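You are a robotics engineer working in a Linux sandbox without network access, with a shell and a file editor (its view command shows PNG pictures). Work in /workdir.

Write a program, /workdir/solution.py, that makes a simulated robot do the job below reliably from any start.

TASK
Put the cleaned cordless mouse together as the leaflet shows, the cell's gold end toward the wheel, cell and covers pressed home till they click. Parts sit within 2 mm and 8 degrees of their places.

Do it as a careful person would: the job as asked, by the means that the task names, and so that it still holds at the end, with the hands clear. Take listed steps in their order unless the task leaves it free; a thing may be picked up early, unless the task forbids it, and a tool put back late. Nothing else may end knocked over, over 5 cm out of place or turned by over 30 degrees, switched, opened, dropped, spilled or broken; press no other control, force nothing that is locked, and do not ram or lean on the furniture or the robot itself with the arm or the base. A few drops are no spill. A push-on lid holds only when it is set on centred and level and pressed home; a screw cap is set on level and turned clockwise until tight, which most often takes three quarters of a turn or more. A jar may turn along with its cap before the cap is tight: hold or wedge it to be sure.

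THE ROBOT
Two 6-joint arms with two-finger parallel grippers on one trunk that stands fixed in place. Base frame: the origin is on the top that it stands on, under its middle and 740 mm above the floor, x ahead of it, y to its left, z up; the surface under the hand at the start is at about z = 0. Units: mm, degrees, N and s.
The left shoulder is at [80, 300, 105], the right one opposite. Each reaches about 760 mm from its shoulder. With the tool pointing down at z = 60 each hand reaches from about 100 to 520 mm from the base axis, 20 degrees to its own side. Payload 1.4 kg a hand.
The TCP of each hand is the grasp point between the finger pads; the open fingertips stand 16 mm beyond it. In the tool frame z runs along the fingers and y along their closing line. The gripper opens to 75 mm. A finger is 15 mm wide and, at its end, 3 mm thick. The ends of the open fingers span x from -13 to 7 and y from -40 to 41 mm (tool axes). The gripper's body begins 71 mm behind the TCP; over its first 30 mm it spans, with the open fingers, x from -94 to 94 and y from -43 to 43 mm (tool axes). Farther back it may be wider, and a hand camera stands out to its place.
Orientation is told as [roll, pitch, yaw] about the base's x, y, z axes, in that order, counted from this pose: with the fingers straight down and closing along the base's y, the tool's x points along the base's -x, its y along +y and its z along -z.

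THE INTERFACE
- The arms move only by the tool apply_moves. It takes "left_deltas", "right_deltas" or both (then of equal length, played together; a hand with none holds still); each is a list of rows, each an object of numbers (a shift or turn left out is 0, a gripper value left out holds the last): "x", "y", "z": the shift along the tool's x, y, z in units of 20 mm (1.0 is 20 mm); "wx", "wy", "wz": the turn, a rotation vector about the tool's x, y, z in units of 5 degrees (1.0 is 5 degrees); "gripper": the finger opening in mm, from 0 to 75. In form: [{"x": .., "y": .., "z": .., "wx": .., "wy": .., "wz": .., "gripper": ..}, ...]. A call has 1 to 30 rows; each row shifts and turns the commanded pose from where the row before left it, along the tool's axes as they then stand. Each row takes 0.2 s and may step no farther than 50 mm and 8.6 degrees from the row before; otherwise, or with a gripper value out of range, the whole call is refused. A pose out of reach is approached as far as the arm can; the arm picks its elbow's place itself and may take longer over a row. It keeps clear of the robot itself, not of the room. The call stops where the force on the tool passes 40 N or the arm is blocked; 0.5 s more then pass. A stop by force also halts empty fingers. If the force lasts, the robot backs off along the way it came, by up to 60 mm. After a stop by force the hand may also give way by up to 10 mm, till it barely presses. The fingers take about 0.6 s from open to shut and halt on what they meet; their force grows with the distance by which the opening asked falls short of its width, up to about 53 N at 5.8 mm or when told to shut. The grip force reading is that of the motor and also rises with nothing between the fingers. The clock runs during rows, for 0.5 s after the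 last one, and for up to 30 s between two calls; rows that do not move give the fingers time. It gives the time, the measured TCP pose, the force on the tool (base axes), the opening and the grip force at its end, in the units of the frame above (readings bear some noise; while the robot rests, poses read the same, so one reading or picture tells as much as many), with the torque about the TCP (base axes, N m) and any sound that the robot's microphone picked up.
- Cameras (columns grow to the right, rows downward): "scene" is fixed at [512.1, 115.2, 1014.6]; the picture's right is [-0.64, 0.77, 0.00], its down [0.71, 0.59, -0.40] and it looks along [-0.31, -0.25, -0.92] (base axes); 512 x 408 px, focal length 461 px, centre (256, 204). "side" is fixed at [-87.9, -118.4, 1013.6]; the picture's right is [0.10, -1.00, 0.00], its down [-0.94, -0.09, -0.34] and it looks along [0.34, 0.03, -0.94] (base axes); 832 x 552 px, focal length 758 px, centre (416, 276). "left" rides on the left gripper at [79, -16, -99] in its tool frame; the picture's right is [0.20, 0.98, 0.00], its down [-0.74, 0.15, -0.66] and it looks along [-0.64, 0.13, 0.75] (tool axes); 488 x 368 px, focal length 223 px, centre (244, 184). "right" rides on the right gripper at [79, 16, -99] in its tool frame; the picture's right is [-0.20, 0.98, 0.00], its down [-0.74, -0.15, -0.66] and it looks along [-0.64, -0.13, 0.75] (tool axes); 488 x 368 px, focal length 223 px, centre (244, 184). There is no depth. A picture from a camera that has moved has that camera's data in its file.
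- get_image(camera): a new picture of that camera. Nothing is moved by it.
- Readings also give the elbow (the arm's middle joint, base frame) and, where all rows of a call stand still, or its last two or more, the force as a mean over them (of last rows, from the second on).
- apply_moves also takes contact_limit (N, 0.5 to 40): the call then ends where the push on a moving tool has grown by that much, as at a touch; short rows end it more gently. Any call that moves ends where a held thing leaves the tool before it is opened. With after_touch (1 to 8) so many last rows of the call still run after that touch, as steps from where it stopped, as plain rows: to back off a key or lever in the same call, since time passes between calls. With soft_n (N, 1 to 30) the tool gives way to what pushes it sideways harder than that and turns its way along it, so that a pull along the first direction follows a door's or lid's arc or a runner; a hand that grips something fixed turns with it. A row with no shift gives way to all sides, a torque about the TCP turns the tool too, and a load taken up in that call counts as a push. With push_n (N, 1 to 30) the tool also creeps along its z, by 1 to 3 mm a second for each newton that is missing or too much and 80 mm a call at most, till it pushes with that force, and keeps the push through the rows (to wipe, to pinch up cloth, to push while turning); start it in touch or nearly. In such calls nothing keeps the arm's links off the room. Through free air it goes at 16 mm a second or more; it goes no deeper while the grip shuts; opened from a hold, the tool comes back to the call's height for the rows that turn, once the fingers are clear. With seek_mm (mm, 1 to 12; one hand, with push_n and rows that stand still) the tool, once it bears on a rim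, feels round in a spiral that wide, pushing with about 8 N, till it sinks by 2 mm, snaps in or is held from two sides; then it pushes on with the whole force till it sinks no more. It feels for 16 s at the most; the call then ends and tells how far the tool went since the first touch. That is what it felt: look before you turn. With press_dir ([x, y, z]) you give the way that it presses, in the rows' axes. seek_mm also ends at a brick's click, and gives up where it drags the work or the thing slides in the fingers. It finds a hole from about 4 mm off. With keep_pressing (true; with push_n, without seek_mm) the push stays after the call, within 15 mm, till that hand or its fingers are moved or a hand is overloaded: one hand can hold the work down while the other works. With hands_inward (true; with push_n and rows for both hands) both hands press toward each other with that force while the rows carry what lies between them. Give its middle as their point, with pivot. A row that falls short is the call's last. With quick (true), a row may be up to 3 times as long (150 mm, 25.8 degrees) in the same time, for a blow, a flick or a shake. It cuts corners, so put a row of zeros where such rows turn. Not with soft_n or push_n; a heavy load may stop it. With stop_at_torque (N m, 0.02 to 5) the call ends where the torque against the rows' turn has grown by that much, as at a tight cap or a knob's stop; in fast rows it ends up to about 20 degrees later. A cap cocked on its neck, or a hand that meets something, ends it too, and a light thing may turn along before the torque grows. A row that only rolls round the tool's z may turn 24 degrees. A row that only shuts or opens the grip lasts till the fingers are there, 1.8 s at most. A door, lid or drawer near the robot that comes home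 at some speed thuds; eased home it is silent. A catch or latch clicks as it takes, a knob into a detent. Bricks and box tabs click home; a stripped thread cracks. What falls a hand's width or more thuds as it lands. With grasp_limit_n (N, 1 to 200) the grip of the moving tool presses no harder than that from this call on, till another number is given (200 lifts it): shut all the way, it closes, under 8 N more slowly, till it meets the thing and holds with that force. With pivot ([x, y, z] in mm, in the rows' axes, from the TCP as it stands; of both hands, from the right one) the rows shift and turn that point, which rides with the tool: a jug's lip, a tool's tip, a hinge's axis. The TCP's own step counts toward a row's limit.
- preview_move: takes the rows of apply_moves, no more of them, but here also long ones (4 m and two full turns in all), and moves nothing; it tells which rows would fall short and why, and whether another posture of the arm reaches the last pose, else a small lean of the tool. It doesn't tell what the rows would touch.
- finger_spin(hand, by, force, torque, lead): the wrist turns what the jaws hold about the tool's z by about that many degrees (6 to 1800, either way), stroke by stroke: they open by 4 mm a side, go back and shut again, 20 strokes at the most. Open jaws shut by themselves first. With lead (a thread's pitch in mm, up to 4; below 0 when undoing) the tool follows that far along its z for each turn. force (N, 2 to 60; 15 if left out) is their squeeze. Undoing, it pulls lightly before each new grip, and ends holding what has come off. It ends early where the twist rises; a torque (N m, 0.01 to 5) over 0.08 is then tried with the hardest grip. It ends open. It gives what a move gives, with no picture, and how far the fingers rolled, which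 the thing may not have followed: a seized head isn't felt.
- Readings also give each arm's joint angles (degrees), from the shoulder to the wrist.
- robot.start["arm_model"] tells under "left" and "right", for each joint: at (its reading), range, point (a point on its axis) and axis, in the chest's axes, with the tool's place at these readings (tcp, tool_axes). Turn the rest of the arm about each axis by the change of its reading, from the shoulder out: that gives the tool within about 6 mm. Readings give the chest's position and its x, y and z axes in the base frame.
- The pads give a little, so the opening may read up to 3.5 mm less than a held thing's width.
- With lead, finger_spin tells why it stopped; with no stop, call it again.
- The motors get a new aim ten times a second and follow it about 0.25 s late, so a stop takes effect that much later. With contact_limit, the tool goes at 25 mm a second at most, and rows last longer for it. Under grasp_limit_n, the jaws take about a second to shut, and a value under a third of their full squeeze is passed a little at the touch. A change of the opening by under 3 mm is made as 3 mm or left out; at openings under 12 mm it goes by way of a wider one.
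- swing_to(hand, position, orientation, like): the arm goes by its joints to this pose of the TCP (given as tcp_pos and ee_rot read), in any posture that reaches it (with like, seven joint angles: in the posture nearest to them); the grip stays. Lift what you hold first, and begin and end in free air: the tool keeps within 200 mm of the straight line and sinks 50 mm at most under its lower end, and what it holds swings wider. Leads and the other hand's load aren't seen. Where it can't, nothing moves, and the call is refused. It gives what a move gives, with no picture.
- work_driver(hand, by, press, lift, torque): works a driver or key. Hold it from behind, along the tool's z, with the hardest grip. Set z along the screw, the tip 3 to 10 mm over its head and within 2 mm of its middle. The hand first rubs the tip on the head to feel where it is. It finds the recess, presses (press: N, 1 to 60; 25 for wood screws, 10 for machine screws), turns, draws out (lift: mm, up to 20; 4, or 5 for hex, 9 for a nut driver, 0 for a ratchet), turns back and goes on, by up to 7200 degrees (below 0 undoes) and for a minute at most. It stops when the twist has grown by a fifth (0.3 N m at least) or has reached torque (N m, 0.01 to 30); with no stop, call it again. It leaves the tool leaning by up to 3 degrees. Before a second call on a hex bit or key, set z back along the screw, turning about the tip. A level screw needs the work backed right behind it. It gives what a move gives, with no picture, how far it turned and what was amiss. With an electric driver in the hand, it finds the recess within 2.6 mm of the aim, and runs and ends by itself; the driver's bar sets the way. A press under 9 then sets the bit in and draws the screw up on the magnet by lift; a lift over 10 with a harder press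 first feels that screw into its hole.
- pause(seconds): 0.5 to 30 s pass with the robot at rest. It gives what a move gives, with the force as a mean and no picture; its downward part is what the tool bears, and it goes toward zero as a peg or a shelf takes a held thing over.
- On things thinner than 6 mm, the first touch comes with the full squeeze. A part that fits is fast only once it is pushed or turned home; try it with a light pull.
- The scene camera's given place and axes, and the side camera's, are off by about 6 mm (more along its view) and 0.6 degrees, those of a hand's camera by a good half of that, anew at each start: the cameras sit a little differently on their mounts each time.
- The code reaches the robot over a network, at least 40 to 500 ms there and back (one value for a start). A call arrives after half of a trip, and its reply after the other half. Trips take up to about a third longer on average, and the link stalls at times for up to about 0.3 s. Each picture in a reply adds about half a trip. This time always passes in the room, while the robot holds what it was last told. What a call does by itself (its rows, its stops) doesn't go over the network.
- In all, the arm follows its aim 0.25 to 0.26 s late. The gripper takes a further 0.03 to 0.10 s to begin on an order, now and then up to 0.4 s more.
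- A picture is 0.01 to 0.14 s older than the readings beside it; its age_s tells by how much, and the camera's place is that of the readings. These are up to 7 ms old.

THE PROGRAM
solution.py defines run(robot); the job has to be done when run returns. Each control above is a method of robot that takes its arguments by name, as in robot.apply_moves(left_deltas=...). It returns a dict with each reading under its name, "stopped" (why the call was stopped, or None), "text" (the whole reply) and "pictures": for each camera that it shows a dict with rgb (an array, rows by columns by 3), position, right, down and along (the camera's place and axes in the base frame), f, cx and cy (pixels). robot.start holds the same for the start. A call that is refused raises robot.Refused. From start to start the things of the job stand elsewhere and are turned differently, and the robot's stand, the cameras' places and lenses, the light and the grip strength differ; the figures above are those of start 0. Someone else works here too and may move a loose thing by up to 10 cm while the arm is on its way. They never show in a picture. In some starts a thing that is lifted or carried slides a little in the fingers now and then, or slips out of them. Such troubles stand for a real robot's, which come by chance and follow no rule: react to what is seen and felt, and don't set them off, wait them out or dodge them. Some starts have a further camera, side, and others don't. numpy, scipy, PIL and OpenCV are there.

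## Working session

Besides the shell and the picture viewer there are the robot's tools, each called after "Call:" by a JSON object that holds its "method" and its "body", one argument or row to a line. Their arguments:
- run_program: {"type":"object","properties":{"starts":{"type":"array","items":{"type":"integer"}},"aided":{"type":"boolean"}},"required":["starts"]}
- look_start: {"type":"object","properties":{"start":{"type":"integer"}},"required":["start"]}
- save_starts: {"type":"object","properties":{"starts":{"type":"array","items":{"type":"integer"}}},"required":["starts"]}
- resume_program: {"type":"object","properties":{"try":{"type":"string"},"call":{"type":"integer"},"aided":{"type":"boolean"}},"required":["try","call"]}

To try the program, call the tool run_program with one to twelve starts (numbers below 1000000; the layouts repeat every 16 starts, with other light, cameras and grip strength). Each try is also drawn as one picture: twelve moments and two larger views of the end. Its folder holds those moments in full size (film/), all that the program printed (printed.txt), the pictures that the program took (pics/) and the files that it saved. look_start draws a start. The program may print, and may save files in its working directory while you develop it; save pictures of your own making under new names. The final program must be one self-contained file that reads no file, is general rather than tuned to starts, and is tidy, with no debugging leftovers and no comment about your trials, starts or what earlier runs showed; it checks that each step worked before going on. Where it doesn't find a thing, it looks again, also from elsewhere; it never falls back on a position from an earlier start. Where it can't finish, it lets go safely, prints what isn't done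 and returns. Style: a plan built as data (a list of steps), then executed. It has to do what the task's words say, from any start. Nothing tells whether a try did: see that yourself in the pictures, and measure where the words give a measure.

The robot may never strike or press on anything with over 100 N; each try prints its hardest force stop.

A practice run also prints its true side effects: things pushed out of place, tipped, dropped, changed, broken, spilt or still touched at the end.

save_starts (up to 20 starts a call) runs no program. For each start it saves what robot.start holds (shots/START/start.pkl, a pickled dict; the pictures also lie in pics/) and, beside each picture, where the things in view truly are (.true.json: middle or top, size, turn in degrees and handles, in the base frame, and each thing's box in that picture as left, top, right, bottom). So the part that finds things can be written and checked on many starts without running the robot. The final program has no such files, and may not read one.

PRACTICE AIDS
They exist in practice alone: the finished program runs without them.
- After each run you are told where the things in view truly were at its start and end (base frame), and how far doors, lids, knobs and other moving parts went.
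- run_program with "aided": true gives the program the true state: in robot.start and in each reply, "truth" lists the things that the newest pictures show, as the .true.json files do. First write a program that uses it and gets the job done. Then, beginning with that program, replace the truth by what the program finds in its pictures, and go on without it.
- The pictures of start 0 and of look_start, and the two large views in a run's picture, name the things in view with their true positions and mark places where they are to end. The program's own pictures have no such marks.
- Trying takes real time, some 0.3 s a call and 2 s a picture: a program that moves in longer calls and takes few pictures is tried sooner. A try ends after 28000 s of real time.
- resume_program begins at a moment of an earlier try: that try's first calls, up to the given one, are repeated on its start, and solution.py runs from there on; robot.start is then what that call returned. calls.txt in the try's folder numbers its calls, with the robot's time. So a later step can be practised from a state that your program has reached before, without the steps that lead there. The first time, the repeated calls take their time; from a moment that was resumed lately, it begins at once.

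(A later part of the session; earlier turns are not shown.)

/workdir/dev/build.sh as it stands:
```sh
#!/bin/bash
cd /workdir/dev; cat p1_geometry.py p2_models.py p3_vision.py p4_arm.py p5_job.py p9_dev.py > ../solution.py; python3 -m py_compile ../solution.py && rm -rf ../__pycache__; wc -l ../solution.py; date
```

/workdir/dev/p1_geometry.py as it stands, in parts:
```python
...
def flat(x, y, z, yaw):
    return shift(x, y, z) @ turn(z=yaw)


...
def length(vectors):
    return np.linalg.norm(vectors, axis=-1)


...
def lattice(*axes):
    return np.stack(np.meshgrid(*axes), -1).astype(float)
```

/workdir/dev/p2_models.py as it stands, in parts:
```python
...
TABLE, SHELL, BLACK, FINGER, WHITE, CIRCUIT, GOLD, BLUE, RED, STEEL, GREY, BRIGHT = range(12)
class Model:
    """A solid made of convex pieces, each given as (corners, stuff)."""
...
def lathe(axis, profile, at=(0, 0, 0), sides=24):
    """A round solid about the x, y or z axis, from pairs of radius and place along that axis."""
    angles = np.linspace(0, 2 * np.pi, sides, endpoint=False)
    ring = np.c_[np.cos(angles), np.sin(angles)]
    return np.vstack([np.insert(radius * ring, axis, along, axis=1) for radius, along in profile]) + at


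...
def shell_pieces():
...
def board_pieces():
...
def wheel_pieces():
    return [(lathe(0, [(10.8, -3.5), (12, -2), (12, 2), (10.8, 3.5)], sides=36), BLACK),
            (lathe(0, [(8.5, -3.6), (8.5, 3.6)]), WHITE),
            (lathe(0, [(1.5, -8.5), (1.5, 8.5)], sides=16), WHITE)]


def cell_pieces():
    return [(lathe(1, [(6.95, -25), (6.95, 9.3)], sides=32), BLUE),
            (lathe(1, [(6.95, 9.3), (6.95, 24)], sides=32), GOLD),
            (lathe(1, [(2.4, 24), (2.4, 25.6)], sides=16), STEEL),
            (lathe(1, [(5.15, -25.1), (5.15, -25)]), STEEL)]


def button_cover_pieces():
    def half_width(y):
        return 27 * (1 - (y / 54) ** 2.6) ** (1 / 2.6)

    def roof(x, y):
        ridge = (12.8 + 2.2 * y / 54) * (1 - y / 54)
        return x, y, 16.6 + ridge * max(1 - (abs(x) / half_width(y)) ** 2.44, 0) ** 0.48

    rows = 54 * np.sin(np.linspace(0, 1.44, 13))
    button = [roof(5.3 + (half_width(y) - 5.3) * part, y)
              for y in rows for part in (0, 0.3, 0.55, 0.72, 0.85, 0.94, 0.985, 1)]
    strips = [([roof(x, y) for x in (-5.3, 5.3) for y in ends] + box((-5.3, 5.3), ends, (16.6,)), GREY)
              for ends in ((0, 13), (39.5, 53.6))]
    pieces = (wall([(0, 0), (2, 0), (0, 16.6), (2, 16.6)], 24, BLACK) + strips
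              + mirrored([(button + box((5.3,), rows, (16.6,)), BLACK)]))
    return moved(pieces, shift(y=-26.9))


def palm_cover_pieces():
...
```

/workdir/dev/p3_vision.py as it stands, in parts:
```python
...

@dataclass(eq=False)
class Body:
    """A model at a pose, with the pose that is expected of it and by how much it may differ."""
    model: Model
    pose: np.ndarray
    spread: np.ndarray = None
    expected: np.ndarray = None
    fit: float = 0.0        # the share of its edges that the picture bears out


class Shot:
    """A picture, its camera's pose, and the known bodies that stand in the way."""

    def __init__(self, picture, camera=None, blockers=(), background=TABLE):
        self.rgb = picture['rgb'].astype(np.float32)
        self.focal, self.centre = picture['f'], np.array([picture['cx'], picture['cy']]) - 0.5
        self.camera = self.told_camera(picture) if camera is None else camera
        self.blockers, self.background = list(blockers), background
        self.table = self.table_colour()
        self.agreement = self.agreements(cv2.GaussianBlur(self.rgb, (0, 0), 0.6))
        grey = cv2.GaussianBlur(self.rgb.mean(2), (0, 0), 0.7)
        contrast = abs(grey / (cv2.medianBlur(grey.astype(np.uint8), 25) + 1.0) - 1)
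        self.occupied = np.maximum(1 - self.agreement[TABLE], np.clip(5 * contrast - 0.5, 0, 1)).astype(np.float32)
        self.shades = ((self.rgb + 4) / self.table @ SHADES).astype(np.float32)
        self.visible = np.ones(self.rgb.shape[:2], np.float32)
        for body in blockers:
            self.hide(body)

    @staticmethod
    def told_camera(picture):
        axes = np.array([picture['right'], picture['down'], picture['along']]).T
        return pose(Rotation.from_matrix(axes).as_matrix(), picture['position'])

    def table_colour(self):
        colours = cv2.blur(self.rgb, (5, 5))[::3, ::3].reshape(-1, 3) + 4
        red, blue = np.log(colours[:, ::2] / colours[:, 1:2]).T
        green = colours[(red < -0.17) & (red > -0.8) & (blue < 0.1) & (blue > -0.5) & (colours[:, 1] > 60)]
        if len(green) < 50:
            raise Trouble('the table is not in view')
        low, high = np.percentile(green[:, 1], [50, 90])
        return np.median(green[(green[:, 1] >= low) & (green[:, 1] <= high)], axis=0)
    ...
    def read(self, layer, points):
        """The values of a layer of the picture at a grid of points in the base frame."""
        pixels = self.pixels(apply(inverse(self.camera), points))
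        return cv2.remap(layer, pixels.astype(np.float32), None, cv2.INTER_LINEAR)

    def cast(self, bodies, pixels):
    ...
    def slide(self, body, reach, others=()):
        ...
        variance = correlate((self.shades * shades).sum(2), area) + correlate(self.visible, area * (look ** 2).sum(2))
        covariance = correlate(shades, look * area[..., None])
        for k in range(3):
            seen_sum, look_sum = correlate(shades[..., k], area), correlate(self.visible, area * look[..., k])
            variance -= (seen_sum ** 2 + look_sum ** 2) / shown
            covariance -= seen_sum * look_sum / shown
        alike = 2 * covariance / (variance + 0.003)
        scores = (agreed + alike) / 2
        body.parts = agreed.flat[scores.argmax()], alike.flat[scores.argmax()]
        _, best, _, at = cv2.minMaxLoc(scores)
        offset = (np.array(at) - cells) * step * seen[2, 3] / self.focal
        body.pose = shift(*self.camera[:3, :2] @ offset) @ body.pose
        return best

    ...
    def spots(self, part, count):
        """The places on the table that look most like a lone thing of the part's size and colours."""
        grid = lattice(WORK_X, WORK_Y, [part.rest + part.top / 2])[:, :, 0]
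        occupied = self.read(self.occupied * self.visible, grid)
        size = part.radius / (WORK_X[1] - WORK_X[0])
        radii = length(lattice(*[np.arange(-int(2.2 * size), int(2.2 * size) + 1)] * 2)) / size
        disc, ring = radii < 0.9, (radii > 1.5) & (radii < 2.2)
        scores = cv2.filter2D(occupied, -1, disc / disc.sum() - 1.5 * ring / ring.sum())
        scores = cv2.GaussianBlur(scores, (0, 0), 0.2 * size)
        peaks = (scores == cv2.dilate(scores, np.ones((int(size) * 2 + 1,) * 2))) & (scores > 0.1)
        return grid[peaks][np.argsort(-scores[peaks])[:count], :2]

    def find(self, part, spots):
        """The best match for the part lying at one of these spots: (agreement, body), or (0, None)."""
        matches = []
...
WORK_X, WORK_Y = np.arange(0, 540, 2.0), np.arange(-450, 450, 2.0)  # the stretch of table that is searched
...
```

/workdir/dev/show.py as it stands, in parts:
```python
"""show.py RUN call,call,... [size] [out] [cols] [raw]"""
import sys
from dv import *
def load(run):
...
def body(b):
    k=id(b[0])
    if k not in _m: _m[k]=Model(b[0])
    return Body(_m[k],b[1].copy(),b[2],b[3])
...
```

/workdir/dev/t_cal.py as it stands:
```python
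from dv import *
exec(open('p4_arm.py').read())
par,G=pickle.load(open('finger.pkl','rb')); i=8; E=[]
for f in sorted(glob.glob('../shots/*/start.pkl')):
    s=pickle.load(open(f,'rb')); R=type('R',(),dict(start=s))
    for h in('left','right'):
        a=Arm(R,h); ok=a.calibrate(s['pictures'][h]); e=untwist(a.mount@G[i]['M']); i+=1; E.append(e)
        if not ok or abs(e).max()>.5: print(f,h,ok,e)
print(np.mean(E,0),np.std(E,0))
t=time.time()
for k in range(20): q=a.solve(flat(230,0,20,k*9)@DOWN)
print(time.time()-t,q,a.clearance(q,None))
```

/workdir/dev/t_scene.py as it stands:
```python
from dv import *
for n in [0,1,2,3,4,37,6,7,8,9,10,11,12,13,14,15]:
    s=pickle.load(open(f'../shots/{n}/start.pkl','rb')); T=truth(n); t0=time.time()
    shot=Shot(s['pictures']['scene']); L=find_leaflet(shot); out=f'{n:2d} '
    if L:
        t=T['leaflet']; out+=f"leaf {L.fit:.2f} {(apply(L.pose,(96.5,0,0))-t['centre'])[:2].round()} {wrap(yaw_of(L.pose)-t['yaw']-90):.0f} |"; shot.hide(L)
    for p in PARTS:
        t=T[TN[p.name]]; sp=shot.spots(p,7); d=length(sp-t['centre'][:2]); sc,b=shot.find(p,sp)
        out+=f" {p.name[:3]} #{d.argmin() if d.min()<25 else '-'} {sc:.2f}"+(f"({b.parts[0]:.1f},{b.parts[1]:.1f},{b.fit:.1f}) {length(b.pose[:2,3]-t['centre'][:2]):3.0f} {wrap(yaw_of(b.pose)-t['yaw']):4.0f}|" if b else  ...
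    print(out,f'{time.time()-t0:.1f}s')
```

```bash
cd /workdir/dev; python3 - <<'E'
s=open('p2_models.py').read()
a=s.index('def cell_pieces'); b=s.index('def button_cover_pieces')
s=s[:a]+'''def cell_pieces():
    return [(lathe(1, [(7.2, -25.15), (7.2, 9.3)], sides=32), BLUE),
            (lathe(1, [(7.2, 9.3), (7.2, 24.2)], sides=32), GOLD),
            (lathe(1, [(2.4, 24.2), (2.4, 25.5)], sides=16), STEEL),
            (lathe(1, [(5.3, -25.25), (5.3, -25.15)]), STEEL)]


'''+s[b:]
a=s.index('@dataclass(eq=False)\nclass Part')
s=s[:a]+'''@dataclass(eq=False)
class Part:
    """A part of the mouse. Its y axis points to the mouse's nose; the fingers close along its x."""
    name: str
    model: Model
    rest: float             # height of its origin over the table
    seat: tuple             # place of its origin in the shell
    grip: tuple             # where the fingertips go
    width: float            # between the fingers
    squeeze: float
    way_in: tuple = ()      # stations on the way down to the seat: offset along y, height, allowed error
    clicks: bool = False    # whether it is pressed home
    spin: int = None        # the axis about which it looks the same
    view: float = 0         # how much better its seat is seen from the nose than from the tail
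    pitch: float = 0        # the hand's pitch at which its seat is seen best

    def __post_init__(self):
        self.top = self.model.points[:, 2].max()
        self.radius = np.sqrt(ConvexHull(self.model.points[:, :2]).volume / np.pi)
        rays = lattice(np.arange(-60, 60), np.arange(-60, 60), [-1000]).reshape(-1, 3)
        nearness, stuffs = self.model.cast(np.array([0, 0, 1000]), rays)
        self.mix = np.bincount(stuffs[nearness > 0], minlength=BRIGHT + 1) / (nearness > 0).sum()

    def spread(self, *values):
        """Uncertainties of its pose, less the turn that cannot be seen."""
        return np.where(np.arange(-3, 3) == (np.nan if self.spin is None else self.spin), 0.01, values)


BOTTOM = Part('bottom shell', Model(shell_pieces()), 0, (0, 0, 0), (0, -4, 3), 54, 20)
BOARD = Part('board', Model(board_pieces()), 0, (0, 22, 5), (0, 4, 10.3), 15.8, 18,
             ((2.2, 21, 1.2), (0.6, 10.5, 0.6)), view=-6, pitch=10)
WHEEL = Part('wheel', Model(wheel_pieces()), 12, (0, 26, 18.5), (0, 0, 4.8), 7, 18,
             ((0, 18.5, 0.7),), spin=0, pitch=10)
CELL = Part('cell', Model(cell_pieces()), 7.25, (0, -20.8, 12.5), (0, 0, -3.8), 14.5, 30,
            ((0, 17.5, 0.6),), clicks=True, spin=1, view=6, pitch=19)
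BUTTON_COVER = Part('button cover', Model(button_cover_pieces()), 0, (0, 27, 5), (0, -15, 7), 54, 25,
                    ((0, 26, 2.5), (0.2, 9, 0.7)), clicks=True, view=-40)
PALM_COVER = Part('palm cover', Model(palm_cover_pieces()), 0, (0, -27, 5), (0, 15, 7), 54, 25,
                  ((-4, 33, 2), (-1, 9, 0.7)), clicks=True, view=40)
PARTS = (BOTTOM, BOARD, WHEEL, CELL, BUTTON_COVER, PALM_COVER)

'''
open('p2_models.py','w').write(s)

s=open('p3_vision.py').read()
s=s.replace("        body.parts = agreed.flat[scores.argmax()], alike.flat[scores.argmax()]\n","")
a=s.index("        occupied = self.read(self.occupied * self.visible, grid)"); b=s.index("        scores = cv2.GaussianBlur(scores, (0, 0), 0.2 * size)")
s=s[:a]+'''        size = part.radius / (WORK_X[1] - WORK_X[0])
        radii = length(lattice(*[np.arange(-int(2.2 * size), int(2.2 * size) + 1)] * 2)) / size

        def mean(layer, region):
            return cv2.filter2D(self.read(layer * self.occupied * self.visible, grid), -1, region / region.sum())

        scores = sum(share * np.minimum(mean(self.agreement[stuff], radii < 0.9) / share ** 0.5, 1)
                     for stuff, share in enumerate(part.mix) if share > 0.02)
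        scores = scores - 1.2 * mean(1, (radii > 1.5) & (radii < 2.2))
'''+s[b:]
open('p3_vision.py','w').write(s)
s=open('t_scene.py').read()
s=s.replace("({b.parts[0]:.1f},{b.parts[1]:.1f},{b.fit:.1f})","({b.fit:.1f})").replace("shot.spots(p,7)","shot.spots(p,4)").replace("for n in [0,1,2,3,4,37,6,7,8,9,10,11,12,13,14,15]:","import sys\nfor n in eval(sys.argv[1]):")
open('t_scene.py','w').write(s)
E
export OMP_NUM_THREADS=1 OPENBLAS_NUM_THREADS=1; python3 t_scene.py 0,1,2,3,4,37,6,7 > ../w/o1.txt & python3 t_scene.py 8,9,10,11,12,13,14,15 > ../w/o2.txt; wait; cat ../w/o1.txt ../w/o2.txt; python3 t_cal.py
```

```text
 0 leaf 0.71 [-8. 15.] 1 | bot #0 0.82(0.8)  11   -0| boa #0 0.70(0.7)  12   -1| whe #0 0.75(0.8)  10   -1| cel #2 0.82(0.8)  13    2| but #0 0.76(0.8)  10   -0| pal #0 0.80(0.9)  11    1| 11.4s
 1 leaf 0.94 [-2. -5.] 0 | bot #1 0.86(0.9)   2   -1| boa #0 0.81(0.9)   3   -0| whe #0 0.82(0.8)   2 -178| cel #0 0.80(0.7)   6   -2| but #0 0.83(0.9)   3   -0| pal #0 0.83(0.9)   5    0| 11.9s
 2 leaf 0.80 [ 5. 26.] 0 | bot #1 0.87(0.9)  10    0| boa #0 0.77(0.9)  10    0| whe #0 0.68(0.4)   9    0| cel #0 0.80(0.8)   9   -7| but #0 0.79(0.8)  10    0| pal #0 0.73(0.8)  10    1| 10.3s
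 3 leaf 0.97 [-4.  7.] 1 | bot #1 0.87(0.9)   8   -1| boa #0 0.78(0.8)   7   -2| whe #3 0.73(0.6)   7   -2| cel #1 0.81(0.7)   7    0| but #0 0.88(0.9)   9   -1| pal #0 0.86(0.8)   8    0| 10.1s
 4 leaf 0.98 [-10.  12.] 0 | bot #1 0.85(0.9)  15    1| boa #0 0.79(0.9)  14    1| whe #3 0.76(0.7)  14    1| cel #1 0.83(0.8)  16    3| but #0 0.85(0.9)  16    0| pal #0 0.86(0.9)  14    1| 10.7s
37 leaf 0.97 [-0. -5.] 1 | bot #0 0.88(0.9)   6    0| boa #0 0.73(0.8)   7   -1| whe #0 0.76(0.7)   6 -176| cel #0 0.77(0.7)   6    6| but #0 0.86(0.9)   8    0| pal #0 0.83(0.9)   6    1| 10.3s
 6 leaf 0.92 [-9. -4.] 0 | bot #1 0.90(0.9)  10    1| boa #0 0.80(0.9)  12    2| whe #0 0.80(0.7)  10 -180| cel #1 0.74(0.5)  11   -7| but #0 0.80(0.8)  11   -0| pal #0 0.86(0.9)  11   -0| 10.2s
 7 leaf 0.88 [-7. -9.] 0 | bot #1 0.82(0.8)   7   -0| boa #0 0.80(0.9)   8   -0| whe #0 0.77(0.7)   7   -3| cel #0 0.81(0.8)   7    2| but #0 0.84(0.9)   7   -0| pal #0 0.86(0.9)   9   -1| 10.9s
 8 leaf 0.97 [ 1. -0.] -1 | bot #1 0.87(0.9)   1   -1| boa #0 0.80(0.9)   0    1| whe #0 0.77(0.8)   0  180| cel #0 0.81(0.8)   1    3| but #0 0.86(0.9)   1   -0| pal #0 0.86(0.8)   1    1| 12.3s
 9 leaf 0.94 [-1. -2.] 0 | bot #1 0.84(1.0)   1   -1| boa #0 0.74(0.8)   1   -1| whe #0 0.74(0.7)   1   -0| cel #0 0.81(0.8)   3   -5| but #0 0.86(0.9)   2   -0| pal #0 0.85(0.9)   3   -1| 12.3s
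10 leaf 0.96 [-1.  5.] -1 | bot #1 0.85(0.9)   6    0| boa #0 0.73(0.7)   6   -0| whe #1 0.74(0.6)   5   -1| cel #- 0.00         | but #0 0.85(0.9)   7    0| pal #0 0.80(0.8)   5   -0| 9.8s
11 leaf 0.87 [ 6. 16.] 0 | bot #0 0.83(0.8)  13    0| boa #- 0.55(0.6) 698 -120| whe #1 0.76(0.7)  13 -180| cel #0 0.81(0.7)  13    2| but #0 0.87(0.9)  13   -0| pal #0 0.72(0.7)  15    2| 10.1s
12 leaf 0.97 [-1. -3.] 0 | bot #1 0.87(0.9)   1   -0| boa #0 0.80(0.9)   2   -0| whe #0 0.80(0.8)   3   -1| cel #0 0.78(0.6)   3    4| but #0 0.80(0.9)   1    1| pal #0 0.87(0.9)   2    0| 10.5s
13 leaf 0.97 [ -9. -12.] 0 | bot #1 0.85(0.9)  13   -0| boa #0 0.74(0.7)  14   -0| whe #2 0.76(0.8)  15    0| cel #0 0.77(0.7)  15   -4| but #0 0.82(0.8)  13    0| pal #0 0.78(0.8)  10    1| 10.3s
14 leaf 0.88 [3. 2.] 0 | bot #1 0.88(0.9)   1   -0| boa #0 0.71(0.6)   3   -1| whe #0 0.71(0.6)   2 -178| cel #0 0.81(0.8)   6   -4| but #0 0.78(0.8)   6   -0| pal #0 0.84(0.9)   5   -1| 9.8s
15 leaf 0.85 [-11.  -9.] 0 | bot #- 0.51(0.3) 185   74| boa #0 0.75(0.8)  12   -1| whe #0 0.74(0.6)  14 -172| cel #0 0.82(0.8)  11    0| but #0 0.81(0.8)  10   -0| pal #1 0.67(0.8)  11    0| 10.3s
[-0.09  0.    0.07  0.    0.    0.  ] [0.06 0.03 0.12 0.02 0.04 0.03]
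0.018086671829223633 [  67.59   17.4   108.88   53.71   90.   -103.4 ] (np.float64(55.99993420187292), np.float64(94.92202360301522))
```

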